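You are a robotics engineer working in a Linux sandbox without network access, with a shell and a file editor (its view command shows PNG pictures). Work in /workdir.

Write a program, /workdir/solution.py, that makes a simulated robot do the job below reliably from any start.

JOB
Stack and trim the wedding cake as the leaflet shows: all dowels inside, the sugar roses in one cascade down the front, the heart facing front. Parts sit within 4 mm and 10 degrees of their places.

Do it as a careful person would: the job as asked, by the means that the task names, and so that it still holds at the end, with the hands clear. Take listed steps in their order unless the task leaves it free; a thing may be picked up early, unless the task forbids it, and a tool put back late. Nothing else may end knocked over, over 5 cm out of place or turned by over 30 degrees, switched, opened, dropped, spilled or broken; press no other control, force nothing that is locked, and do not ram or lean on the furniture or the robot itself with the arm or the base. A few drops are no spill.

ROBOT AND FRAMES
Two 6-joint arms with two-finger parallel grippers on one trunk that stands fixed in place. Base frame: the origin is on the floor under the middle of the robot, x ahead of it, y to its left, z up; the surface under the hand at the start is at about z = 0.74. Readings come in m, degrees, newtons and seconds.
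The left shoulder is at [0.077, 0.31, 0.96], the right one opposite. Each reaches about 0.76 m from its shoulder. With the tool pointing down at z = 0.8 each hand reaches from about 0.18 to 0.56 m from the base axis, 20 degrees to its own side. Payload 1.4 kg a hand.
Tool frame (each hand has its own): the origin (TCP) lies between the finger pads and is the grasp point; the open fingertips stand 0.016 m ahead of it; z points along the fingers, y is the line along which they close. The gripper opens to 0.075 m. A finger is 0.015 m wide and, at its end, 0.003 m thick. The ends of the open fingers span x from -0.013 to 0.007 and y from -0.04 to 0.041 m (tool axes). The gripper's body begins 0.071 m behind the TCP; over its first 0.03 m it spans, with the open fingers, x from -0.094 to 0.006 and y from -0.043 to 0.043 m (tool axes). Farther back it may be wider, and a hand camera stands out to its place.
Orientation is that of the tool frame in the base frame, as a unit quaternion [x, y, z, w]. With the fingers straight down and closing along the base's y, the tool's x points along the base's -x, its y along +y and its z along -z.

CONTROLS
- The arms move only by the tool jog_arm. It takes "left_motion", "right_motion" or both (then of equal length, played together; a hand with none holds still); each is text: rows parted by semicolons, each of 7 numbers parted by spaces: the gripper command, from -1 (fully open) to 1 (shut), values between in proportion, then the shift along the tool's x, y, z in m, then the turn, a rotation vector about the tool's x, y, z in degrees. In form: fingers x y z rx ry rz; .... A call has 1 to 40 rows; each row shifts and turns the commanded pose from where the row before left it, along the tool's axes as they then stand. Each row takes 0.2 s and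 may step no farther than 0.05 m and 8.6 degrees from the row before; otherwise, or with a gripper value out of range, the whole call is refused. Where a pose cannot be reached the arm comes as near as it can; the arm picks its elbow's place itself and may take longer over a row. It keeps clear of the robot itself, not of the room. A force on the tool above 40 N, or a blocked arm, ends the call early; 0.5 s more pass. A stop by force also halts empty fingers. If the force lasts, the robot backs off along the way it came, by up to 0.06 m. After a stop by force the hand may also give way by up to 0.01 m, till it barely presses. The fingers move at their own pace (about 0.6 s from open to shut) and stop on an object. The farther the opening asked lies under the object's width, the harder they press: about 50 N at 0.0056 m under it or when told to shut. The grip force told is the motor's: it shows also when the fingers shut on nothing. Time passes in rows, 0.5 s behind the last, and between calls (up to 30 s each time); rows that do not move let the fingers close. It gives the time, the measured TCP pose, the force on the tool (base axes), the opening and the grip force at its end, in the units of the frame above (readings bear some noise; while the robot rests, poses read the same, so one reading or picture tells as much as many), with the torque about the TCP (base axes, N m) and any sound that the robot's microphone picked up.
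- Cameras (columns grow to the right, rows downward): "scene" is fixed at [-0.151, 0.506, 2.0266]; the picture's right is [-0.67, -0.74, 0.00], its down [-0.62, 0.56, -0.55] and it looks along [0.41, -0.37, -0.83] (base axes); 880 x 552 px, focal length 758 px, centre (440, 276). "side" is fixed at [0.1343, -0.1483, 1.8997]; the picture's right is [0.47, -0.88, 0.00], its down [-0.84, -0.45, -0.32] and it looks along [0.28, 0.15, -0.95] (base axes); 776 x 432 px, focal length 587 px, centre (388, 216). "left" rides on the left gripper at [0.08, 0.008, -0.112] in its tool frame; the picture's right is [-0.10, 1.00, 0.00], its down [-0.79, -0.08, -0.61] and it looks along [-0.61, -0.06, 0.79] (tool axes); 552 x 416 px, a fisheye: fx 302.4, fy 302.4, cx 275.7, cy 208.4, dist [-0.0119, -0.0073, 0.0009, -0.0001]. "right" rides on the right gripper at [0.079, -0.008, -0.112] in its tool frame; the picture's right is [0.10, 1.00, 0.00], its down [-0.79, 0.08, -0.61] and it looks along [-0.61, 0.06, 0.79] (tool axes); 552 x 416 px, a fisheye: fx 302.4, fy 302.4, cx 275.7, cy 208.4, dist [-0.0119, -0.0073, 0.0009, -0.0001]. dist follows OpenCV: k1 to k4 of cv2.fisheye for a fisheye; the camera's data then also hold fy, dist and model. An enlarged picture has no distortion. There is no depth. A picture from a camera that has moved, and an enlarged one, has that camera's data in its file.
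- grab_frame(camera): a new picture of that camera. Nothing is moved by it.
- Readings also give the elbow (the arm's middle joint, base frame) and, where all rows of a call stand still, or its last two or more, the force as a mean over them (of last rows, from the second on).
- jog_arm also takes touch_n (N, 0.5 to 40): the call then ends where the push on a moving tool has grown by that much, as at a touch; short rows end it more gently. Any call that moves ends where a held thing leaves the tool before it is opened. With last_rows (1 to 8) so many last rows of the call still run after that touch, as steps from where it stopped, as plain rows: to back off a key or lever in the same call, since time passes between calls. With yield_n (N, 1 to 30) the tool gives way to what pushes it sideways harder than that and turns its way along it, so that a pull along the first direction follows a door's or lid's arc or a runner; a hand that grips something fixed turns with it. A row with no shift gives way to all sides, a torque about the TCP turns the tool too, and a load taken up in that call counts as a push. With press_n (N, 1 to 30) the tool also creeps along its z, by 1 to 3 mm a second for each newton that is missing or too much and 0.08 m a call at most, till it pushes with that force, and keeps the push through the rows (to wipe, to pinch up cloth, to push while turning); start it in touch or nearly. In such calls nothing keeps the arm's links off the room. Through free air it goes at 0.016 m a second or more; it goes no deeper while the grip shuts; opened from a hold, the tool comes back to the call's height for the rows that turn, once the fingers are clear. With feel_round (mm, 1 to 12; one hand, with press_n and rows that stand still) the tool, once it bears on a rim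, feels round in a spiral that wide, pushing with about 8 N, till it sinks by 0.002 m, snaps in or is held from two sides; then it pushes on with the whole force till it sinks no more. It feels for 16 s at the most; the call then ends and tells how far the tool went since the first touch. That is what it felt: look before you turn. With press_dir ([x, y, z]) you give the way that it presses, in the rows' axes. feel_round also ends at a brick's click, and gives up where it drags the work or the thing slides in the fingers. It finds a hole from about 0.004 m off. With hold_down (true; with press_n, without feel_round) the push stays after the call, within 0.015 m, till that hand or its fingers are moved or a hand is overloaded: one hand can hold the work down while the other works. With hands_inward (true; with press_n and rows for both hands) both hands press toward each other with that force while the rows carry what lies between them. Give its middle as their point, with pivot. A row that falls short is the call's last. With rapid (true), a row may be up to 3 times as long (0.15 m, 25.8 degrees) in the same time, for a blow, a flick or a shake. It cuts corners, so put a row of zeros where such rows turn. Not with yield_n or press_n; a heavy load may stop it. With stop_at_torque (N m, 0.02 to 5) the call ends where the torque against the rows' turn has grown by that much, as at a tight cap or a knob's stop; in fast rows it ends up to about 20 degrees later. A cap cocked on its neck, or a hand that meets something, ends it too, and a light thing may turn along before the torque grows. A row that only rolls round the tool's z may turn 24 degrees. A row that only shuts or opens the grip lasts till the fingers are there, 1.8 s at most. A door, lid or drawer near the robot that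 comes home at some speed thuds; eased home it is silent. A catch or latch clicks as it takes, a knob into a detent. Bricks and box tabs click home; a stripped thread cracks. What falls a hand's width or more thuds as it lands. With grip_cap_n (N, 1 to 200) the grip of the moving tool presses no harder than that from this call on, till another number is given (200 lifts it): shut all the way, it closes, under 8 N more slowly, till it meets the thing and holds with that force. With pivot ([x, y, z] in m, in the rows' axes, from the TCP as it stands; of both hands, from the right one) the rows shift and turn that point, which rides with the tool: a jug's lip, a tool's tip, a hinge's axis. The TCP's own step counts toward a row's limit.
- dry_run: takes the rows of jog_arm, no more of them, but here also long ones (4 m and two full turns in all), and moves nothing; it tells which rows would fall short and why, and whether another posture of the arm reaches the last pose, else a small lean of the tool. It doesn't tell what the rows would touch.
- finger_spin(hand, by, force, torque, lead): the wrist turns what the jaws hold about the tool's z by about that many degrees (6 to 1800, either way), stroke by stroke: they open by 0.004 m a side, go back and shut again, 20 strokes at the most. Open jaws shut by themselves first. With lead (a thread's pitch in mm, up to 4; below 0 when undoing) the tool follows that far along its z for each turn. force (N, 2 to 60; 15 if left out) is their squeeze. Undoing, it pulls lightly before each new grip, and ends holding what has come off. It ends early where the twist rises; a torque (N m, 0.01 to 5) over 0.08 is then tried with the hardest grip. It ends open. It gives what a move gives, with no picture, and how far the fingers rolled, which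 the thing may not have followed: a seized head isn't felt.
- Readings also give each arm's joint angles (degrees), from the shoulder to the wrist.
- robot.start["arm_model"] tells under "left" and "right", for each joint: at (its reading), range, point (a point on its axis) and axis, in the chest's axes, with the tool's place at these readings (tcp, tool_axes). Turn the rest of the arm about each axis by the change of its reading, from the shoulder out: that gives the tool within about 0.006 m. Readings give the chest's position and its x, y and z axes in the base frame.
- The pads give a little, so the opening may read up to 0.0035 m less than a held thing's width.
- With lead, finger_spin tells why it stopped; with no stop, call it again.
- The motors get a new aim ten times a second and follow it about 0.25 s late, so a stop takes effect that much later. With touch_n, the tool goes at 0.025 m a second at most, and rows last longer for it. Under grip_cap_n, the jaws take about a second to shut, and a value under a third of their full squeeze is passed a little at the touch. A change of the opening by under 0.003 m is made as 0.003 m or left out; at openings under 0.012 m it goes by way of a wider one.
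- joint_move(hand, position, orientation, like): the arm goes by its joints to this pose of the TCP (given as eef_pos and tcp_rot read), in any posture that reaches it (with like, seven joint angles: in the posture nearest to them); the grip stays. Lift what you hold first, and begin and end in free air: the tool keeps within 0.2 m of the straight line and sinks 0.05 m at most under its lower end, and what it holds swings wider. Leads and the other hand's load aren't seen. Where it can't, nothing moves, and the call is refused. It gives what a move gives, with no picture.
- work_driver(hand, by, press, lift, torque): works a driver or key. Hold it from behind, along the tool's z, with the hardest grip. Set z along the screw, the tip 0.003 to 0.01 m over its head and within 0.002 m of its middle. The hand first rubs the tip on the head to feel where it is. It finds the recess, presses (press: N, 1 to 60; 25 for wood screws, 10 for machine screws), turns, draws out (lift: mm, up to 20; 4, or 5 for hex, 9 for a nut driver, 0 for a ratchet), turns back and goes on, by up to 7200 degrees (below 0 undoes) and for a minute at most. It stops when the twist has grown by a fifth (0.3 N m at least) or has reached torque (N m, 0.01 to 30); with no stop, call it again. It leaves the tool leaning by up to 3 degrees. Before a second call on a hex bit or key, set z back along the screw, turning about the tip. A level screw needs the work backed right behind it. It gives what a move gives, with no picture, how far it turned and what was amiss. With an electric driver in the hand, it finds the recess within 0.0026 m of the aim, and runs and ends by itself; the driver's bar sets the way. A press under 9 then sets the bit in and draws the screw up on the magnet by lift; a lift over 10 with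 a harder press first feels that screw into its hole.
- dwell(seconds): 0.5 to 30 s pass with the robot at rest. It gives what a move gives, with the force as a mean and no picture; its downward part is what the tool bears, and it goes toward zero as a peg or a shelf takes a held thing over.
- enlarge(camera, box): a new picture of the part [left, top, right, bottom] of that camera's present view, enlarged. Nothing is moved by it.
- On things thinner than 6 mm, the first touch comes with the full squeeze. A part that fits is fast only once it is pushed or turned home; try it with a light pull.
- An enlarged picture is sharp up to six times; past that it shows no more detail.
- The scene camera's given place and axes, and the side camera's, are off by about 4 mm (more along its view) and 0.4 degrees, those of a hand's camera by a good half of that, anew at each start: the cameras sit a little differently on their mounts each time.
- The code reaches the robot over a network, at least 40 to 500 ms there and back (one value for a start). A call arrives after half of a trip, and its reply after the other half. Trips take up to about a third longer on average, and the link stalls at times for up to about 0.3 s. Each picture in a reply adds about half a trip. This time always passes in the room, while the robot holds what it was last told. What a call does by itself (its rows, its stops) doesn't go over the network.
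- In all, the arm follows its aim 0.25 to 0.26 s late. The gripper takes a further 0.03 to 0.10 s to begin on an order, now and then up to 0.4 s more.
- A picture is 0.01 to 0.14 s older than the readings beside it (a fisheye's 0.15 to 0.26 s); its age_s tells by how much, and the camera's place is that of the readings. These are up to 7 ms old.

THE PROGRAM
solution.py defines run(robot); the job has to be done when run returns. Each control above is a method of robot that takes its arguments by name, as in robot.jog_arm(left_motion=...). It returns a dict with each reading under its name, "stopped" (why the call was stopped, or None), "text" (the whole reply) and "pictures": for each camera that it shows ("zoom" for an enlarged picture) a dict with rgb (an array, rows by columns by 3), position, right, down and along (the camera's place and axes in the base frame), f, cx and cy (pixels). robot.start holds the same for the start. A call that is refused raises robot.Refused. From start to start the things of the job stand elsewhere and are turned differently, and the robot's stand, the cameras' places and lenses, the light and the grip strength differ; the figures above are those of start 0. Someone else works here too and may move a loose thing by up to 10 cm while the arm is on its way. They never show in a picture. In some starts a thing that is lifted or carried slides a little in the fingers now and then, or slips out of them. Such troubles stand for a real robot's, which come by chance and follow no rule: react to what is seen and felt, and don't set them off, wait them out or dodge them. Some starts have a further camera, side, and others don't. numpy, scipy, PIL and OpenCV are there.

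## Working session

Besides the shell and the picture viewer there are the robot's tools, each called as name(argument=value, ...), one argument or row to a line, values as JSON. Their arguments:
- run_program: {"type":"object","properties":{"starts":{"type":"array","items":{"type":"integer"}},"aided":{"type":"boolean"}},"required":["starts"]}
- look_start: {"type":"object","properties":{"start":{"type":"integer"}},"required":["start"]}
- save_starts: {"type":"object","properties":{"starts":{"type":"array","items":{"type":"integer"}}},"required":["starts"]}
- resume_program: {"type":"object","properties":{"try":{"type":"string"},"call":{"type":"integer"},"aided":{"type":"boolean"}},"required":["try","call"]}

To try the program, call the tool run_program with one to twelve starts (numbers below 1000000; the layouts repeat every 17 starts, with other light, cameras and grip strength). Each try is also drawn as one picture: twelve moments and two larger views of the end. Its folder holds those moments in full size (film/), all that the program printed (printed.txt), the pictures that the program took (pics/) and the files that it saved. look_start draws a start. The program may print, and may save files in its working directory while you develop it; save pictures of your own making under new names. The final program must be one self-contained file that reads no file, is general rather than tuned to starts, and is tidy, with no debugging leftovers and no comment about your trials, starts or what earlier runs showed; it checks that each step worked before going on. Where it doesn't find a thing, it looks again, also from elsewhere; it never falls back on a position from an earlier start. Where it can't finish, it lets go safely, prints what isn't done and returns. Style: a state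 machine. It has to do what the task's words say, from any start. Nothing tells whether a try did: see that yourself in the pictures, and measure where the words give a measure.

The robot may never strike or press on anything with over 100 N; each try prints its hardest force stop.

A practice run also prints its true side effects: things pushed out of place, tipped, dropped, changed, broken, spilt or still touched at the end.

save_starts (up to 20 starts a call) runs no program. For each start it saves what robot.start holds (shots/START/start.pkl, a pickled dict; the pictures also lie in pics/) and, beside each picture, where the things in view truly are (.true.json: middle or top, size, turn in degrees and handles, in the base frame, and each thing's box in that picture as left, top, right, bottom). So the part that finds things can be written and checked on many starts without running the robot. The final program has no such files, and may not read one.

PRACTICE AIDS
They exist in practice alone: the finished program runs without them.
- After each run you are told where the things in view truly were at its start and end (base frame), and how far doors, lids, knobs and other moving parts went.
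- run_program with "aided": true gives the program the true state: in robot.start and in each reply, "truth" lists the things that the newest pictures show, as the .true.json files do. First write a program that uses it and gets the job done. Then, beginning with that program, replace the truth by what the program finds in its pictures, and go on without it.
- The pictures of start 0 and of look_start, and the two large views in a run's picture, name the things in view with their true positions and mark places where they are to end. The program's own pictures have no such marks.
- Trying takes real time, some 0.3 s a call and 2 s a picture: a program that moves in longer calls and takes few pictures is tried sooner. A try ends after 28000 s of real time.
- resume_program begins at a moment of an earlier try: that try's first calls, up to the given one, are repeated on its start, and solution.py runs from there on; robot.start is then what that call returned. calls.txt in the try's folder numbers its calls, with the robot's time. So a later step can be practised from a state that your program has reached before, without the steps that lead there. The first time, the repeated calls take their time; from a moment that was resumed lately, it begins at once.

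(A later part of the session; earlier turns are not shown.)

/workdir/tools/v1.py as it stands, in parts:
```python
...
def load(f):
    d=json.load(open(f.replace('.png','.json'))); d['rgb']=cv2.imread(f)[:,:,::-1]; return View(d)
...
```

View /workdir/my/m1.png

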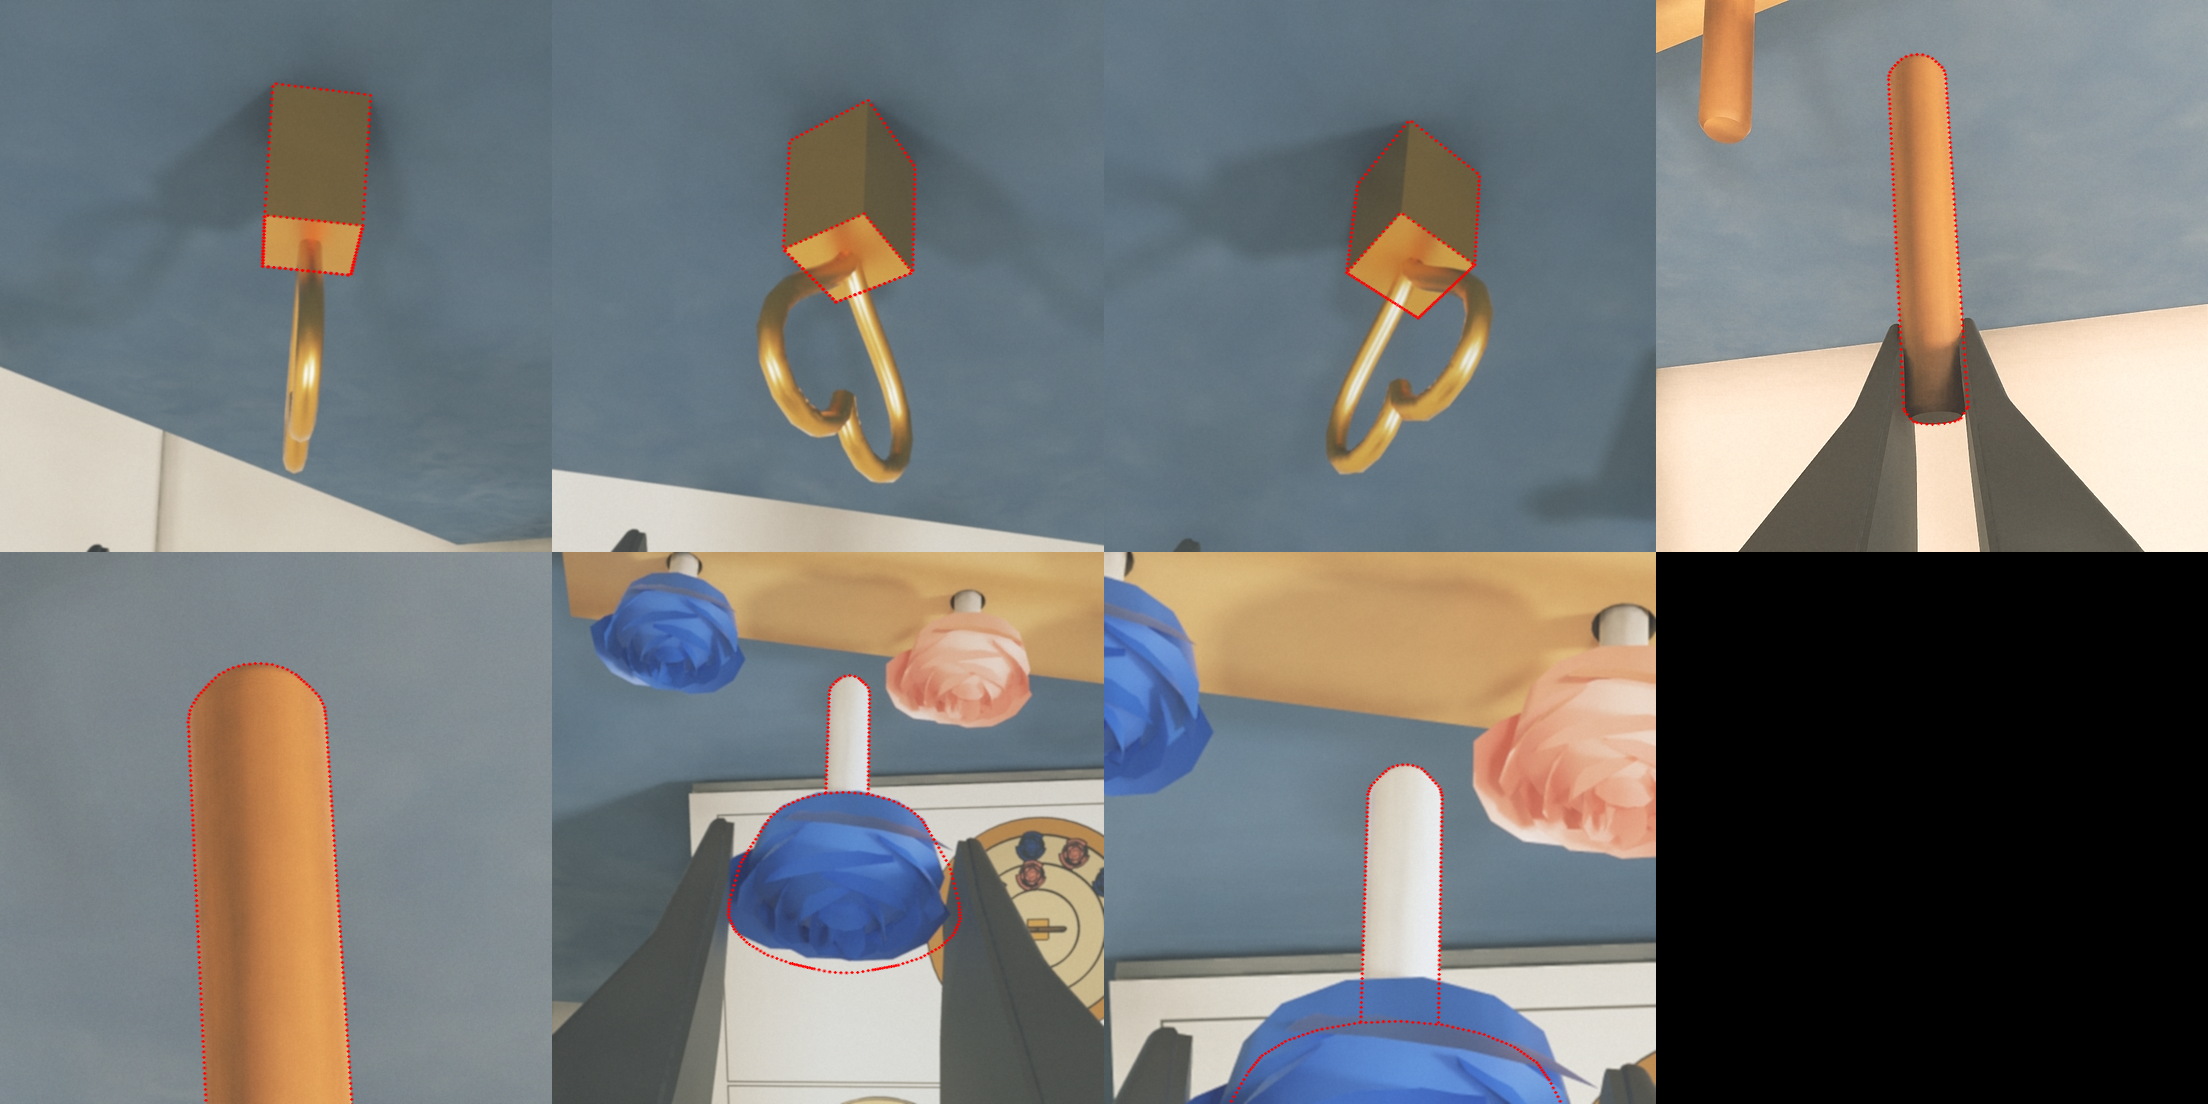

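```bash
cd /workdir; ls; ls tools src runs shots; wc -l src/*.py tools/*.py; cat src/a_geom.py src/b_view.py src/c_model.py
```

```text
my
pics
runs
shots
solution.py
src
start0
tools
runs:
002_start0
003_start0
004_start0
005_start0
005_start2
006_start0
007_start0
008_start0
009_start0
010_start0
011_start0
011_start102
011_start119
011_start17
011_start34
011_start51
011_start68
011_start85
012_start170
012_start187
012_start204
012_start221
012_start238
012_start255
012_start272
012_start289
012_start306
012_start323
012_start340
012_start357
013_start408
013_start425
013_start442
013_start459
013_start476
013_start493
013_start510
013_start527
014_start0
015_start0

shots:
0
1
10
11
12
13
14
15
16
2
3
4
5
6
7
8
9

src:
a_geom.py
b_view.py
c_model.py

tools:
a1.py
a2.py
base.py
e1.py
e2.py
e3.py
e4.py
g0.py
lay.py
mont.py
t1.py
t2.py
t3.py
t4.py
t5.py
t6.py
v1.py
zm.py
   65 src/a_geom.py
   42 src/b_view.py
   89 src/c_model.py
   22 tools/a1.py
   15 tools/a2.py
   69 tools/base.py
   28 tools/e1.py
   37 tools/e2.py
   37 tools/e3.py
   12 tools/e4.py
   37 tools/g0.py
   15 tools/lay.py
   17 tools/mont.py
   16 tools/t1.py
    6 tools/t2.py
   21 tools/t3.py
    6 tools/t4.py
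   16 tools/t5.py
   27 tools/t6.py
   78 tools/v1.py
   10 tools/zm.py
  665 total
import cv2
import numpy as np
from scipy.spatial import ConvexHull
from scipy.spatial.transform import Rotation

# ----------------------------------------------------------------------------------------------
# Geometry (metres and degrees; a pose is a 4 x 4 matrix)
# ----------------------------------------------------------------------------------------------
UP = np.array([0.0, 0.0, 1.0])


def pose(position=(0, 0, 0), axes=None):
    matrix = np.eye(4)
    matrix[:3, 3] = position
    if axes is not None:
        matrix[:3, :3] = axes
    return matrix


def turned(vector):
    """The rotation matrix of a rotation vector in degrees."""
    return cv2.Rodrigues(np.radians(np.asarray(vector, float)))[0]


def turn_of(axes):
    """The rotation vector in degrees of a rotation matrix."""
    return np.degrees(Rotation.from_matrix(axes).as_rotvec())


def upright(position, yaw=0.0):
    return pose(position, turned(UP * yaw))


def inverse(matrix):
    return pose(-matrix[:3, :3].T @ matrix[:3, 3], matrix[:3, :3].T)


def carry(matrix, points):
    return np.asarray(points, float) @ matrix[:3, :3].T + matrix[:3, 3]


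def yaw_of(matrix):
    return np.degrees(np.arctan2(matrix[1, 0] - matrix[0, 1], matrix[0, 0] + matrix[1, 1]))


def tilt_of(matrix):
    return np.degrees(np.arccos(np.clip(matrix[2, 2], -1, 1)))


def wrap(angle, period=360):
    return (angle + period / 2) % period - period / 2


def polar(radius, angle, z=0.0):
    angle = np.radians(angle)
    return np.stack(np.broadcast_arrays(radius * np.cos(angle), radius * np.sin(angle), z), -1)


def length(vector):
    return np.linalg.norm(vector, axis=-1)


def unit(vector):
    return vector / np.maximum(length(vector), 1e-12)[..., None]


# ----------------------------------------------------------------------------------------------
# Pictures
# ----------------------------------------------------------------------------------------------
class View:
    """A picture together with the camera that took it."""

    def __init__(self, picture):
        self.rgb = np.ascontiguousarray(picture["rgb"])
        self.size = np.array(self.rgb.shape[1::-1])
        self.eye = np.array(picture["position"], float)
        u, _, v = np.linalg.svd(np.array([picture["right"], picture["down"], picture["along"]], float))
        self.axes = u @ v
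        self.f = picture["f"]
        self.centre = np.array([picture["cx"], picture["cy"]]) - 0.5
        self.fisheye = picture["dist"] if picture.get("model") == "fisheye" else None
        smooth = cv2.GaussianBlur(self.rgb.astype(np.float32), (0, 0), 0.8)
        red, green, blue = cv2.split(np.log(smooth + 20))
        self.tones = cv2.merge([(red + green + blue) / 3, red - green, (red + green) / 2 - blue])

    def project(self, points):
        """Pixels of points given in the base frame."""
        local = (points - self.eye) @ self.axes.T
        if self.fisheye is None:
            return self.centre + self.f * local[..., :2] / np.maximum(local[..., 2:], 1e-3)
        aside = np.maximum(length(local[..., :2]), 1e-9)
        angle = np.arctan2(aside, local[..., 2])
        bent = angle * np.polyval([*self.fisheye[::-1], 1], np.minimum(angle, 1.4) ** 2)
        return self.centre + self.f * local[..., :2] * (bent / aside)[..., None]

    def shows(self, pixels, margin=2):
        inside = np.all((pixels > margin) & (pixels < self.size - 1 - margin), -1)
        if self.fisheye is not None:
            inside &= length(pixels - self.centre) < 1.04 * self.f - margin
        return inside

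    @staticmethod
    def sample(image, pixels):
        grid = pixels.astype(np.float32).reshape(pixels.shape[0], -1, 2)
        values = cv2.remap(image, grid, None, cv2.INTER_LINEAR, borderMode=cv2.BORDER_REPLICATE)
        return values.reshape(*pixels.shape[:-1], -1)


# ----------------------------------------------------------------------------------------------
# Models of the things: convex solids and holes
# ----------------------------------------------------------------------------------------------
class Solid:
    """The convex hull of some points. Its outline counts as an edge with the given weight."""

    def __init__(self, points, colour=None, weight=1.0):
        self.points = np.asarray(points, float).reshape(-1, 3)
        self.colour, self.weight = colour, weight
        self.planes = np.unique(ConvexHull(self.points).equations.round(7), axis=0)
        self.middle = (self.points.min(0) + self.points.max(0)) / 2
        self.radius = length(self.points - self.middle).max()

    def entry(self, eye, rays):
        """How far along each unit ray the solid begins; infinite where the ray misses it."""
        distance = np.full(len(rays), np.inf)
        near = length(np.cross(rays, self.middle - eye)) < self.radius
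        if near.any():
            rate = rays[near] @ self.planes[:, :3].T
            rate[rate == 0] = 1e-12
            cross = -(self.planes[:, :3] @ eye + self.planes[:, 3]) / rate
            enters = np.where(rate < 0, cross, -np.inf).max(1)
            leaves = np.where(rate > 0, cross, np.inf).min(1)
            distance[near] = np.where((enters < leaves) & (enters > 0), enters, np.inf)
        return distance

    def outline(self, eye):
        """The corners of the silhouette as it is seen from the eye."""
        along = unit(self.middle - eye)
        across = unit(np.cross(along, [0.31, 0.53, 0.79]))
        local = (self.points - eye) @ np.array([across, np.cross(along, across), along]).T
        flat = 1000 * local[:, :2] / np.maximum(local[:, 2:], 1e-4)
        return self.points[cv2.convexHull(flat.astype(np.float32), returnPoints=False)[:, 0]]


def lathe(profile, at=(0, 0, 0), sides=48):
    """The points of a round body; the profile lists (radius, height)."""
    angles = np.arange(sides) * 360 / sides
    return np.concatenate([polar(radius / np.cos(np.pi / sides) ** 0.7, angles, z) for radius, z in profile]) + at


def square(profile, depth=None):
    """The points of a body with corners; the profile lists (width, height)."""
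    return np.array([[sx * width / 2, sy * (depth or width) / 2, z]
                     for width, z in profile for sx in (-1, 1) for sy in (-1, 1)])


def along_loop(corners, spacing, least=12):
    """Evenly spaced points on a closed line, and the line's direction at them."""
    closed = np.vstack([corners, corners[:1]])
    way = np.concatenate([[0], np.cumsum(length(np.diff(closed, axis=0)))])
    count = max(least, int(way[-1] / spacing))
    steps = (np.arange(count) + 0.5) * way[-1] / count
    piece = np.searchsorted(way, steps) - 1
    direction = unit(closed[piece + 1] - closed[piece])
    return closed[piece] + direction * (steps - way[piece])[:, None], direction


class Model:
    """Solids, and closed lines drawn on them (the rims of holes, the edges of faces)."""

    def __init__(self, solids=(), lines=()):
        self.solids, self.lines = list(solids), list(lines)

    def __add__(self, other):
        return Model(self.solids + other.solids, self.lines + other.lines)

    def moved(self, matrix, weight=1.0):
        return Model([Solid(carry(matrix, s.points), s.colour, s.weight * weight) for s in self.solids],
                     [(carry(matrix, line), w * weight) for line, w in self.lines])

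    def entry(self, eye, rays):
        return np.min([solid.entry(eye, rays) for solid in self.solids], 0)

    def edges(self, eye, spacing):
        """Points on the edges that the eye sees, the edges' direction there, and their weights."""
        loops = [(solid.outline(eye), solid.weight, solid) for solid in self.solids if solid.weight]
        loops += [(line, weight, None) for line, weight in self.lines if weight]
        parts = [along_loop(line, spacing) for line, _, _ in loops]
        points, directions = (np.concatenate(column) for column in zip(*parts))
        owner = np.repeat(np.arange(len(loops)), [len(part[0]) for part in parts])
        rays, distance = unit(points - eye), length(points - eye)
        seen = np.ones(len(points), bool)
        for solid in self.solids:
            own = np.array([loop[2] is solid for loop in loops])[owner]
            seen &= own | (solid.entry(eye, rays) > distance - 0.0006)
        return points[seen], directions[seen], np.array([loop[1] for loop in loops])[owner][seen]
```

```bash
cd /workdir; cat tools/base.py; echo ------; cat tools/v1.py; echo ------; cat tools/lay.py
```

```text
import time, pickle
import numpy as np, cv2
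from scipy.spatial.transform import Rotation as Rot
np.set_printoptions(precision=4,suppress=True,linewidth=200)
SIDE={'left':1,'right':-1}
def tool_axes(az, lean):
    a,t=np.radians(az),np.radians(lean)
    r=np.array([np.cos(a),np.sin(a),0]); n=np.array([-r[1],r[0],0]); u=np.array([0,0,1.])
    return np.array([-np.cos(t)*r-np.sin(t)*u,n,np.sin(t)*r-np.cos(t)*u]).T
def ik(hand,p,R):
    w=p-R@np.array([0.044,0,0.1664])-np.array([0.06,0.3*SIDE[hand],0.96])
    az=np.arctan2(w[1],w[0]); r=np.array([np.cos(az),np.sin(az),0]); n=np.array([-r[1],r[0],0]); u=np.array([0,0,1.])
    z=R[:,2]; beta=np.arcsin(z@n); phi=np.arctan2(z@r,z@u)%(2*np.pi)
    ax=np.cos(phi)*r-np.sin(phi)*u
    roll=np.arctan2(R[:,0]@np.cross(z,ax),R[:,0]@ax)
    h=w@r-0.02-0.0738*np.sin(phi); v=w[2]-0.0738*np.cos(phi); d=np.hypot(h,v)
    l1,l2=0.26404,0.25225
    if d>l1+l2: return None,d
    el=np.arccos((d*d-l1*l1-l2*l2)/(2*l1*l2)); sh=np.arctan2(h,v)-np.arctan2(l2*np.sin(el),l1+l2*np.cos(el))
    q=np.degrees([az,sh,el,phi-sh-el,beta,roll]); q[2]+=13.75; q[3]-=13.75
    return q,d
class Arm:
    def __init__(s,robot,hand):
        s.robot,s.hand=robot,hand; s.read(robot.start); s.cp,s.cR=s.p.copy(),s.R.copy(); s.g=-1
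    def read(s,r):
        h=s.hand; s.p=np.array(r[h+'_eef_pos']); s.R=Rot.from_quat(r[h+'_tcp_rot']).as_matrix(); s.F=np.array(r[h+'_force']); s.q=np.array(r[h+'_joint angles']); s.w=r[h+'_grip_width']; s.last=r
    def rows(s,p,R,step=0.03,turn=7,n=1):
        rv=Rot.from_matrix(s.cR.T@R).as_rotvec(); n=max(n,int(np.ceil(np.linalg.norm(p-s.cp)/step)),int(np.ceil(np.degrees(np.linalg.norm(rv))/turn)))
        dp=(p-s.cp)/n; dR=Rot.from_rotvec(rv/n).as_matrix(); o=[]
        for i in range(n):
            o.append([s.g,*(s.cR.T@dp),*np.degrees(rv/n)]); s.cp=s.cp+dp; s.cR=s.cR@dR
        return o
    def send(s,rows,**kw):
        r=s.robot.jog_arm(**{s.hand+'_motion':'; '.join(' '.join('%.6f'%v for v in row) for row in rows)},**kw); s.read(r)
        if r['stopped'] or np.linalg.norm(s.p-s.cp)>0.045:
            open('log.txt','a').write('RESYNC %s\n'%(r['stopped'] or '')[:60]); s.cp,s.cR=s.p.copy(),s.R.copy()
        return r
    def go(s,p,R=None,step=0.03,hold=0,n=1,**kw):
        R=s.cR if R is None else R
        return s.send(s.rows(np.array(p,float),R,step,n=n)+[[s.g,0,0,0,0,0,0]]*hold,**kw)
    def rep(s,tag=''):
        print(tag,'t',s.last['time'],'cmd',s.cp,'err mm',np.round((s.p-s.cp)*1000,1),'rot',np.round(np.degrees(Rot.from_matrix(s.R@s.cR.T).as_rotvec()),2),'F',s.F,'q',s.q,'w',s.w,s.last['stopped'] or '')
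def fk(hand,q):
    az,sh,el,wr,beta,roll=np.radians(q); el-=np.radians(13.75); wr+=np.radians(13.75)
    r=np.array([np.cos(az),np.sin(az),0]); n=np.array([-r[1],r[0],0]); u=np.array([0,0,1.])
    D=lambda a: np.sin(a)*r+np.cos(a)*u
    phi=sh+el+wr
    w=np.array([0.06,0.3*SIDE[hand],0.96])+0.02*r+0.26404*D(sh)+0.25225*D(sh+el)+0.0738*D(phi)
    z=np.cos(beta)*D(phi)+np.sin(beta)*n; ax=np.cos(phi)*r-np.sin(phi)*u
    x=np.cos(roll)*ax+np.sin(roll)*np.cross(z,ax); R=np.array([x,np.cross(z,x),z]).T
    return w+R@np.array([0.044,0,0.1664]),R
def aim(robot,cam,P,half,pic=None):
    """enlarge around base point P"""
    c=pic or robot.grab_frame(camera=cam)['pictures'][cam]
    v=np.array([c['right'],c['down'],c['along']])@(np.array(P)-c['position'])
    if c.get('model')=='fisheye':
        th=np.arctan2(np.hypot(v[0],v[1]),v[2]); k=c['f']*th/np.hypot(v[0],v[1])
    else: k=c['f']/v[2]
    u,w=c['cx']+k*v[0],c['cy']+k*v[1]; H,W=c['rgb'].shape[:2]
    box=[max(0,u-half),max(0,w-half),min(W,u+half),min(H,w+half)]
    try: return robot.enlarge(camera=cam,box=[int(b) for b in box])['pictures']['zoom']
    except Exception as e: print('aim',e)
def settle(A,T,n=3):
    for i in range(n): A.go(A.cp+(np.array(T)-A.p)*0.7)
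CAM={'left':np.array([0.08,0.008,-0.112]),'right':np.array([0.079,-0.008,-0.112])}
def view_pose(hand,T,az,elev,dist,off=22):
    a,e=np.radians([az,elev]); eye=np.array(T)+dist*np.array([-np.cos(a)*np.cos(e),-np.sin(a)*np.cos(e),np.sin(e)])
    R=tool_axes(az,90-elev-37.7+off); return eye-R@CAM[hand],R
def G(w): return 1-2*w/0.075
------
import json,glob,pickle,time,os,sys
for f in ['a_geom','b_view','c_model']: exec(open('/workdir/src/%s.py'%f).read())
sys.path.insert(0,'/workdir/tools'); from mont import mont
np.set_printoptions(precision=4,suppress=True,linewidth=200)
def load(f):
    d=json.load(open(f.replace('.png','.json'))); d['rgb']=cv2.imread(f)[:,:,::-1]; return View(d)
def measure(view,P,D,reach):
    uv=view.project(P); t=unit(view.project(P+1e-4*D)-uv); n=t[:,::-1]*[1,-1]
    k=np.arange(-reach-2,reach+3)
    pr=sum(view.sample(view.tones,uv[:,None]+k[None,:,None]*n[:,None]+s*t[:,None]) for s in (-1.5,0,1.5))/3
    g=length(pr[:,2:]-pr[:,:-2]); 
    peak=(g[:,1:-1]>=g[:,2:])&(g[:,1:-1]>g[:,:-2])
    kk=k[2:-2]; sc=np.where(peak,np.minimum(g[:,1:-1],0.2+0.2*g[:,1:-1])*np.exp(-0.5*(kk/(0.7*reach))**2),0)
    i=sc.argmax(1); r=np.arange(len(i)); a,b,c=g[r,i],g[r,i+1],g[r,i+2]
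    off=kk[i]+np.clip(0.5*(a-c)/np.minimum(a-2*b+c,-1e-9),-.5,.5)
    ok=(sc.max(1)>0)&view.shows(uv)&view.shows(uv+off[:,None]*n)
    return uv,n,off,np.where(ok,np.clip((b-0.015)/0.06,0,1),0)
def fit0(view,model,T,reaches=(24,16,10,6,4,3,3),sig=(0.02,0.02,0.02,5,5,5),mask=None):
    T0=T.copy(); 
    for reach in reaches:
        eye=carry(inverse(T),view.eye); X,D,W=model.edges(eye,5*length(eye)/view.f)
        P=carry(T,X); uv,n,off,st=measure(view,P,D@T[:3,:3].T,reach)
        J=np.zeros((len(P),6)); 
        for i in range(3):
            e=np.eye(3)[i]; J[:,i]=((view.project(P+1e-5*e)-uv)*n).sum(1)/1e-5
        J[:,3:]=np.cross(P-T[:3,3],J[:,:3])*np.pi/180
        x0=np.concatenate([T[:3,3]-T0[:3,3],turn_of(T[:3,:3]@T0[:3,:3].T)]); A=np.diag(1/np.array(sig)**2)
        d=np.zeros(6)
        for s in np.geomspace(reach,max(0.5,reach/6),6):
            w=W*st/(1+((off-J@d)/s)**2)**2/s**2*0.25
            d=np.linalg.solve(J.T@(J*w[:,None])+A,J.T@(w*off)-A@x0)
        T=pose(T[:3,3]+d[:3],turned(d[3:])@T[:3,:3])
    res=off-J@d; vis=view.shows(uv)
    return T,dict(q=np.sum(W*vis*(st>0.2)*(abs(res)<1.2))/max(1e-9,np.sum(W*vis)),X=X,uv=uv+off[:,None]*n,n=n,w=w,res=res,W=W,st=st)
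def draw(view,model,T,info=None,sc=1):
    im=cv2.resize(view.rgb[:,:,::-1],None,fx=sc,fy=sc,interpolation=cv2.INTER_CUBIC)
    eye=carry(inverse(T),view.eye); X,D,W=model.edges(eye,5*length(eye)/view.f)
    for u in view.project(carry(T,X)): 
        if abs(u).max()<5000: cv2.circle(im,tuple(np.round(((u+.5)*sc-.5)*16).astype(int)),14,(0,0,255),-1,cv2.LINE_AA,4)
    if info: cv2.putText(im,info,(4,14),0,0.5,(0,255,0),1)
    return im
def tier(R,H,holes,pegh=0.028,peg=0.012,ch=(0.002,0.003),rr=0.004,rib=0.010,board=None,ribr=0.0004):
    prof=[(R,-H+rib)]+[(R-rr+rr*np.cos(a),-rr+rr*np.sin(a)) for a in np.radians([0,30,60,90])]
    S=[Solid(lathe(prof,sides=72),'cream'),Solid(square([(peg,0),(peg,pegh-ch[1]),(peg-2*ch[0],pegh)]),'grey'),Solid(lathe([(R+ribr,-H),(R+ribr,-H+rib)],sides=72),'blue',0.3)]
    if board: S.append(Solid(lathe([(board[0],-H),(board[0],-H-board[1])],sides=72),'gold',0.5))
    return Model(S,[(lathe([(d/2,0)],polar(r,a),24),2.0) for r,a,d in holes])
LH=[(0.046,a,0.0132) for a in (45,135,-135,-45)]+[(0.088,a,0.007) for a in (124,154,184)]
MH=[(0.029,a,0.0132) for a in (0,120,-120)]+[(0.056,a,0.007) for a in (187,234)]
from scipy.spatial import cKDTree
def refine(make,par,free,shots,rounds=4,reach0=16,sig=(0.02,0.02,0.02,5,5,5)):
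    """shots: list of [view,T]; joint Gauss-Newton over model parameters and poses"""
    par=dict(par)
    for rnd in range(rounds):
        m=make(par); ms={k:make({**par,k:par[k]+free[k]}) for k in free}; H=np.zeros((len(free),)*2); b=np.zeros(len(free)); qs=[]
        reach=max(3,int(reach0/1.6**rnd))
        for s in shots:
            v=s[0]; T,i=fit0(v,m,s[1],(reach,reach,max(3,reach*2//3)) if rnd<rounds-2 else (4,3,3),sig); s[1]=T; qs.append(i['q'])
            eye=carry(inverse(T),v.eye); sp=length(eye)/v.f
            X,D,W=m.edges(eye,5*sp); P=carry(T,X); uv,n,off,st=measure(v,P,D@T[:3,:3].T,reach)
            J=np.zeros((len(P),6))
            for k in range(3): J[:,k]=((v.project(P+1e-5*np.eye(3)[k])-uv)*n).sum(1)/1e-5
            J[:,3:]=np.cross(P-T[:3,3],J[:,:3])*np.pi/180
            K=np.zeros((len(P),len(free)))
            for k,name in enumerate(free):
                X2,D2,_=ms[name].edges(eye,1.0*sp); d,j=cKDTree(X2).query(X); u2=v.project(carry(T,X2[j])); t2=unit(v.project(carry(T,X2[j]+1e-4*D2[j]))-u2); n2=t2[:,::-1]*[1,-1]
                c=(n2*n).sum(1); K[:,k]=np.where((abs(c)>0.9)&(length(u2-uv)<2.5),((u2-uv)*n2).sum(1)/np.where(abs(c)>0.5,c,1),0)
            sc=max(0.6,reach/3); w=W*st/(1+(off/sc)**2)**2
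            A=J.T@(J*w[:,None])+np.diag(1/np.array(sig)**2); B=J.T@(K*w[:,None])
            H+=K.T@(K*w[:,None])-B.T@np.linalg.solve(A,B); b+=K.T@(w*off)-B.T@np.linalg.solve(A,J.T@(w*off))
        d=np.linalg.solve(H+0.02*np.eye(len(b)),b)
        for k,name in enumerate(free): par[name]+=d[k]*free[name]
    print({k:round(float(par[k]),2) for k in free},np.round(qs,2)); return par
LH=[(0.046,a,0.013) for a in (45,135,-135,-45)]+[(0.088,a,0.0065) for a in (124,154,184)]
MH=[(0.029,a,0.013) for a in (0,120,-120)]+[(0.058,a,0.0065) for a in (186,230)]
Lg=tier(0.1,0.08,LH,0.03,rr=0.003,board=(0.118,0.0005)); Md=tier(0.07,0.062,MH,0.03,rr=0.003); Sm=tier(0.0425,0.056,[],0.024,rr=0.003)
exec(open('/workdir/tools/base.py').read().split('class Arm')[0]); exec('def fk'+open('/workdir/tools/base.py').read().split('def fk')[1])
def qread(hand,q):
    q=np.array(q); return np.array([-q[0],q[1],q[3],q[4],q[5]-90,-q[6]])
------
import json,glob,pickle,numpy as np
def truth(n):
    T={}
    for f in sorted(glob.glob('/workdir/shots/%d/pics/*.true.json'%n)):
        for t in json.load(open(f))['things']:
            T[(t['name'],tuple(t['centre']))]=t
    return list(T.values())
if __name__=='__main__':
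  for n in range(17):
    T=truth(n); s=pickle.load(open('shots/%d/start.pkl'%n,'rb'))
    def g(k):
        x=[t for t in T if k in t['name']]
        if not x: return '%-18s'%'   -'
        c=np.mean([t['centre'] for t in x],0); return '%.3f %6.3f %4.0f '%(c[0],c[1],x[0]['yaw'])
    print('%2d'%n,'L',g('large'),'M',g('medium'),'S',g('small'),'H',g('heart'),'D',g('long dowel'),'B',g('flower block'),'side' if 'side' in s['pictures'] else '    ',np.round(s['left_eef_pos'],2),np.round(s['right_eef_pos'],2))
```

```bash
cd /workdir; python tools/lay.py; cat tools/t5.py tools/t6.py tools/mont.py; cat tools/e4.py; ls start0/pics; cat start0/pics/000_scene.json; ls shots/3/pics; python -c "
import pickle
s=pickle.load(open('shots/3/start.pkl','rb'))
print(s.keys()); print(s['arm_model']); print(s['text'])"
```

```text
 0 L    -               M 0.388  0.210   90  S 0.375 -0.352 -147  H 0.457 -0.537  138  D 0.589  0.177  -82  B 0.565 -0.346  -96  side [0.27 0.45 1.01] [ 0.25 -0.47  1.01]
 1 L    -               M 0.319  0.457 -129  S 0.381 -0.116  -17  H 0.539 -0.322  102  D 0.526  0.403  -85  B 0.511 -0.147  -92  side [0.19 0.52 1.01] [ 0.4  -0.3   0.89]
 2 L 0.450 -0.100  -90  M 0.360  0.120  -84  S 0.315 -0.431  -31  H 0.588 -0.499  169  D 0.602  0.150 -100  B    -               side [0.28 0.44 1.01] [ 0.31 -0.13  1.01]
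 3 L    -               M 0.300  0.215  161  S 0.364 -0.358  102  H 0.504 -0.502  -68  D 0.530  0.195  -76  B 0.528 -0.328  -81  side [0.27 0.46 1.01] [ 0.26 -0.47  1.01]
 4 L    -               M 0.323  0.122  -16  S 0.505 -0.520 -160  H 0.602 -0.362  -16  D 0.605  0.136 -101  B 0.412 -0.328  -99  side [0.28 0.45 1.01] [ 0.25 -0.48  1.01]
 5 L    -               M 0.380  0.254 -130  S 0.309 -0.436  -84  H 0.384 -0.337 -122  D 0.591  0.178  -88  B 0.550 -0.346 -104  side [0.27 0.45 1.01] [ 0.25 -0.47  1.01]
 6 L    -               M 0.324  0.238  -18  S 0.374 -0.364   82  H 0.251 -0.439   58  D 0.554  0.226  -86  B 0.520 -0.291  -76  side [0.25 0.47 1.01] [ 0.27 -0.46  1.01]
 7 L    -               M 0.352  0.268 -174  S 0.392 -0.224 -102  H 0.615 -0.325 -160  D 0.523  0.299  -93  B    -               side [0.22 0.51 1.01] [ 0.29 -0.42  1.01]
 8 L 0.450 -0.100  -90  M 0.339  0.180  -43  S 0.270 -0.430  175  H 0.567 -0.543  126  D 0.582  0.176 -100  B    -               side [0.28 0.45 1.01] [ 0.3  -0.15  1.01]
 9 L    -               M 0.354  0.316  144  S 0.613 -0.457   -5  H 0.327 -0.346    7  D 0.570  0.190  -96  B 0.543 -0.298  -95  side [0.26 0.46 1.03] [ 0.27 -0.46  1.01]
10 L    -               M 0.291  0.289   48  S 0.345 -0.392 -111  H 0.375 -0.162   52  D 0.548  0.321  -75  B 0.514 -0.169  -89  side [0.22 0.51 1.01] [ 0.3  -0.41  1.01]
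11 L    -               M 0.353  0.223  117  S 0.324 -0.382  177  H 0.472 -0.432  -93  D 0.578  0.154  -62  B 0.581 -0.345  -88  side [0.27 0.45 1.01] [ 0.25 -0.48  1.01]
12 L    -               M 0.395  0.119   97  S 0.316 -0.386   -1  H 0.424 -0.276  161  D 0.601  0.193  -90  B 0.558 -0.381  -77  side [0.27 0.45 1.01] [ 0.25 -0.48  1.01]
13 L 0.400 -0.050  -90  M 0.272  0.156   89  S 0.396 -0.544  -47  H 0.265 -0.412   87  D 0.491  0.228  -79  B    -               side [0.26 0.47 1.01] [ 0.26 -0.08  1.01]
14 L    -               M 0.352  0.265    6  S 0.764 -0.307 -170  H 0.414 -0.312  125  D 0.589  0.238  -97  B 0.531 -0.285  -89  side [0.25 0.48 1.01] [ 0.27 -0.45  1.01]
15 L 0.500  0.000  -90  M 0.373  0.230 -109  S 0.318 -0.101   -5  H 0.575 -0.428   86  D 0.580  0.311  -70  B    -               side [0.24 0.5  1.01] [ 0.26 -0.06  1.01]
16 L    -               M 0.382  0.274  109  S 0.309 -0.422  128  H 0.357 -0.157 -176  D 0.575  0.289  -80  B 0.530 -0.294  -84  side [0.24 0.49 1.01] [ 0.28 -0.44  1.01]
exec(open('/workdir/tools/v1.py').read())
L=pickle.load(open('runs/015_start0/log.pkl','rb'))
def ray(v,uv):
    d=(np.array(uv,float)-v.centre)/v.f
    if v.fisheye is not None:
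        r=length(d); th=r
        for _ in range(5): th=r/np.polyval([*v.fisheye[::-1],1],th*th)
        d=d/r*np.tan(th)
    return unit(np.r_[d,1]@v.axes)
def back(v,T,uv,axis,val):
    e=carry(inverse(T),v.eye); r=ray(v,uv)@T[:3,:3]; return (e+r*(val-e[axis])/r[axis])*1000
x=L[0]; v=View(x['pics'][1]); T=pose(x['p'],x['R'])
for uv,y in [((278,63),17),((303,76),17),((318,170),20),((333,262),24),((350,310),28),((397,358),35),((180,255),35),((228,160),25),((167,295),43),((350,420),43),((322,457),15),((293,432),15),((205,340),0),((305,402),0),((118,510),0),((225,540),0)]: print(uv,back(v,T,uv,1,y/1000).round(1))
v=View(x['pics'][2])
print('own')
for uv,xx in [((244,162),6),((250,162),6),((229,193),5),((162,262),4),((153,303),4),((238,262),4),((312,168),6),((318,169),6),((335,202),5),((400,275),4),((406,297),4),((307,262),4),((140,325),4),((400,340),4)]: print(uv,back(v,T,uv,0,xx/1000).round(1))
exec(open('/workdir/tools/v1.py').read())
exec('def ray'+open('/workdir/tools/t5.py').read().split('def ray')[1].split('x=L[0]')[0])
V=lambda n,r='014_start0':load('runs/%s/pics/%03d_zoom.png'%(r,n))
ims=[]
def job(mk,par,free,sh,r0=(60,40,24,16,10),sig=(0.02,0.02,0.02,5,5,5),k=3):
    for s in sh: s[1]=fit0(s[0],mk(par),s[1],r0,sig)[0]
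    par=refine(mk,par,free,sh,7,8,sig)
    for s in sh[:k]: ims.append(draw(s[0],mk(par),s[1]))
    return sh
def heart(p):
    w,h=p['w']/1000,p['h']/1000
    return Model([Solid(square([(w,0),(w,h)]))],[(square([(w,h)])[[0,1,3,2]],1.0)])
sh=job(heart,dict(w=22,h=30),dict(h=.3),[[V(n),upright([0.452,-0.535,0.74],138)] for n in (31,34,38)],(40,24,16,10),(0.02,0.02,0.02,2,2,4))
for s,pts in ((sh[1],[(303,272),(322,330),(346,400),(352,440),(335,470),(305,450),(292,405),(268,420),(235,395),(218,345),(235,300),(270,278)]),(sh[2],[(303,280),(275,335),(240,410),(230,445),(245,462),(278,440),(293,395),(318,410),(355,378),(378,325),(362,285),(330,272)])):
    print([tuple(back(s[0],s[1],u,1,0)[[0,2]].round(0)) for u in pts].__str__().replace('np.float64',''))
def dowel(L,d=0.012,c1=0.0012,c2=0.002): return lathe([(d/2-c1,0),(d/2,c2),(d/2,L-c2),(d/2-c1,L)],sides=24)
T=upright([0,0,0]); v=V(19,'007_start0'); v2=V(21,'007_start0')
d=json.load(open('runs/007_start0/pics/019_zoom.json')); 
CA=np.array([[-0.10,1.0,0],[-0.79,-0.08,-0.61],[-0.61,-0.06,0.79]]); Rt=v.axes.T@CA; pt=v.eye-Rt@[0.08,0.008,-0.112]
job(lambda p:Model([Solid(dowel(0.076,0.012,p['c1']/1000,p['c2']/1000))]),dict(c1=1.2,c2=2),dict(c1=.1,c2=.1),[[v,upright(pt-[0,0,0.066])],[v2,upright(pt-[0,0,0.066])]],k=2)
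v=V(55,'007_start0'); v2=V(57,'007_start0'); CA=np.array([[0.10,1.0,0],[-0.79,0.08,-0.61],[-0.61,0.06,0.79]]); Rt=v.axes.T@CA; pt=v.eye-Rt@[0.079,-0.008,-0.112]
def rose(p):
    g=lambda k:p[k]/1000
    return Model([Solid(lathe([(0.003-g('c1'),0),(0.003,g('c2')),(0.003,g('L'))],sides=16)),Solid(lathe([(g('r0'),g('L')),(g('r1'),g('L')+0.006),(g('r2'),g('L')+0.012),(0.008,0.045)],sides=24),weight=0.3)])
sh=job(rose,dict(c1=1.2,c2=2,L=28,r0=12,r1=14,r2=15),dict(c1=.1,c2=.1,L=.2,r0=.2,r1=.2,r2=.2),[[v,upright(pt-[0,0,0.039])],[v2,upright(pt-[0,0,0.039])]],sig=(.004,.004,.01,3,3,3),k=2)
print([(s[1][:3,3]-pt)*1000 for s in sh])
cv2.imwrite('my/m1.png',mont(ims,4))
import sys, numpy as np, cv2
def mont(ims, cols, size=None):
    if size: ims=[cv2.resize(i,size,interpolation=cv2.INTER_AREA if i.shape[1]>size[0] else cv2.INTER_CUBIC) for i in ims]
    h=max(i.shape[0] for i in ims); w=max(i.shape[1] for i in ims)
    rows=(len(ims)+cols-1)//cols
    o=np.zeros((rows*h,cols*w,3),np.uint8)
    for k,i in enumerate(ims):
        o[k//cols*h:k//cols*h+i.shape[0],k%cols*w:k%cols*w+i.shape[1]]=i
    return o
if __name__=='__main__':
    out=sys.argv[1]; cols=int(sys.argv[2]); sc=float(sys.argv[3])
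    ims=[]
    for f in sys.argv[4:]:
        i=cv2.imread(f); i=cv2.resize(i,None,fx=sc,fy=sc,interpolation=cv2.INTER_AREA if sc<1 else cv2.INTER_CUBIC)
        cv2.putText(i,f[-24:],(4,14),0,0.45,(0,0,255),1)
        ims.append(i)
    cv2.imwrite(out,mont(ims,cols))
def run(robot):
    L=Arm(robot,'left'); Q=Arm(robot,'right'); log=[]
    Q.g=G(0.03); L.go([0.3,0.25,1.1],tool_axes(-40,45))
    P=np.array([0.42,-0.08,1.08])
    for az,lean in ((25,35),(110,35),(-50,60)):
        Q.go([0.35,-0.25,1.1],tool_axes(az,lean)); Q.go(P if az>0 else P+[0,-0.05,0],hold=2); Q.rep()
        B=Q.p+Q.R@[-0.03,0,-0.05]
        p,R=view_pose('left',B,-65,0 if az<100 else -10,0.3,22); print(ik('left',p,R)[0],p)
        L.go(p,R,hold=2); pic=robot.grab_frame(camera='left')['pictures']['left']
        log.append(dict(p=Q.p,R=Q.R,w=Q.w,pics=[pic,aim(robot,'left',B,110,pic),robot.grab_frame(camera='right')['pictures']['right']]))
        L.go([0.3,0.25,1.1])
    pickle.dump(log,open('log.pkl','wb'))
000_left.json
000_left.png
000_right.json
000_right.png
000_scene.json
000_scene.png
000_side.json
000_side.png
{"position": [-0.151, 0.506, 2.0266], "right": [-0.669, -0.7433, 0.0], "down": [-0.6184, 0.5567, -0.5547], "along": [0.4122, -0.3711, -0.8321], "f": 758.3, "cx": 440.0, "cy": 276.0, "age_s": 0.067}000_left.json
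000_left.png
000_left.true.json
000_right.json
000_right.png
000_right.true.json
000_scene.json
000_scene.png
000_scene.true.json
000_side.json
000_side.png
000_side.true.json
dict_keys(['stopped', 'text', 'time', 'left_eef_pos', 'left_tcp_rot', 'left_force', 'left_torque', 'left_grip_width', 'left_finger_force', 'left_joint angles', 'left_elbow', 'right_eef_pos', 'right_tcp_rot', 'right_force', 'right_torque', 'right_grip_width', 'right_finger_force', 'right_joint angles', 'right_elbow', 'chest position', 'chest axes', 'pictures', 'arm_model'])
{'left': {'at': [-31.38, 4.97, 0.0, 93.16, 81.78, 91.13, -31.24], 'range': [[-148.0, 173.0], [-88.0, 118.0], [0.0, 0.0], [2.0, 175.0], [-88.0, 88.0], [2.0, 178.0], [-118.0, 118.0]], 'point': [[0.06, 0.3, -0.0409], [0.0771, 0.3104, 0.0], [0.0771, 0.3104, 0.0], [0.0966, 0.3223, 0.263], [0.3109, 0.453, 0.2877], [0.3447, 0.4737, 0.2138], [0.3107, 0.4537, 0.1785]], 'axis': [[0.0, 0.0, -1.0], [-0.5207, 0.8537, 0.0], [0.0, 0.0, 0.0], [-0.5207, 0.8537, 0.0], [-0.5207, 0.8537, 0.0], [0.8537, 0.5207, 0.0015], [0.009, -0.0177, 0.9998]], 'slides': [False, False, False, False, False, False, False], 'tcp': [0.2655, 0.4559, 0.0479], 'tool_axes': [[-1.0, -0.0026, 0.009], [-0.0024, 0.9998, 0.0177], [-0.009, 0.0177, -0.9998]]}, 'right': {'at': [-34.5, 4.48, 0.0, 93.4, 81.58, 91.16, -34.2], 'range': [[-148.0, 173.0], [-88.0, 118.0], [0.0, 0.0], [2.0, 175.0], [-88.0, 88.0], [2.0, 178.0], [-118.0, 118.0]], 'point': [[0.06, -0.3, -0.0409], [0.0765, -0.3113, 0.0], [0.0765, -0.3113, 0.0], [0.0935, -0.323, 0.2632], [0.3003, -0.4651, 0.289], [0.3334, -0.4879, 0.2154], [0.3007, -0.4663, 0.1797]], 'axis': [[0.0, 0.0, 1.0], [0.5664, 0.8242, 0.0], [0.0, 0.0, 0.0], [0.5664, 0.8242, 0.0], [0.5664, 0.8242, 0.0], [-0.8241, 0.5663, -0.0094], [-0.0037, -0.022, -0.9998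]], 'slides': [False, False, False, False, False, False, False], 'tcp': [0.2562, -0.4689, 0.0489], 'tool_axes': [[-1.0, 0.0053, 0.0035], [0.0052, 0.9997, -0.022], [-0.0037, -0.022, -0.9998]]}}
time: 0.0
left_eef_pos: [0.2655, 0.4558, 1.0079]
left_tcp_rot: [-0.001, 1.0, 0.009, -0.004]
left_force: [-1.1, -1.1, 0.2]
left_torque: [0.02, 0.02, -0.02]
left_grip_width: 0.0749
left_finger_force: 0.0
left_joint angles: [-31.4, 5.0, 0.0, 93.2, 81.8, 91.1, -31.2]
left_elbow: [0.0972, 0.322, 1.2231]
right_eef_pos: [0.2561, -0.4689, 1.0088]
right_tcp_rot: [0.002, 1.0, -0.011, -0.002]
right_force: [1.1, -0.1, 1.2]
right_torque: [-0.05, -0.01, 0.0]
right_grip_width: 0.0749
right_finger_force: 0.1
right_joint angles: [-34.5, 4.5, 0.0, 93.4, 81.6, 91.2, -34.2]
right_elbow: [0.093, -0.323, 1.2228]
chest position: [-0.0, -0.0, 0.96]
chest axes: [[1.0, 0.0, 0.0], [0.0, 1.0, 0.0], [0.0, 0.0, 1.0]]
```

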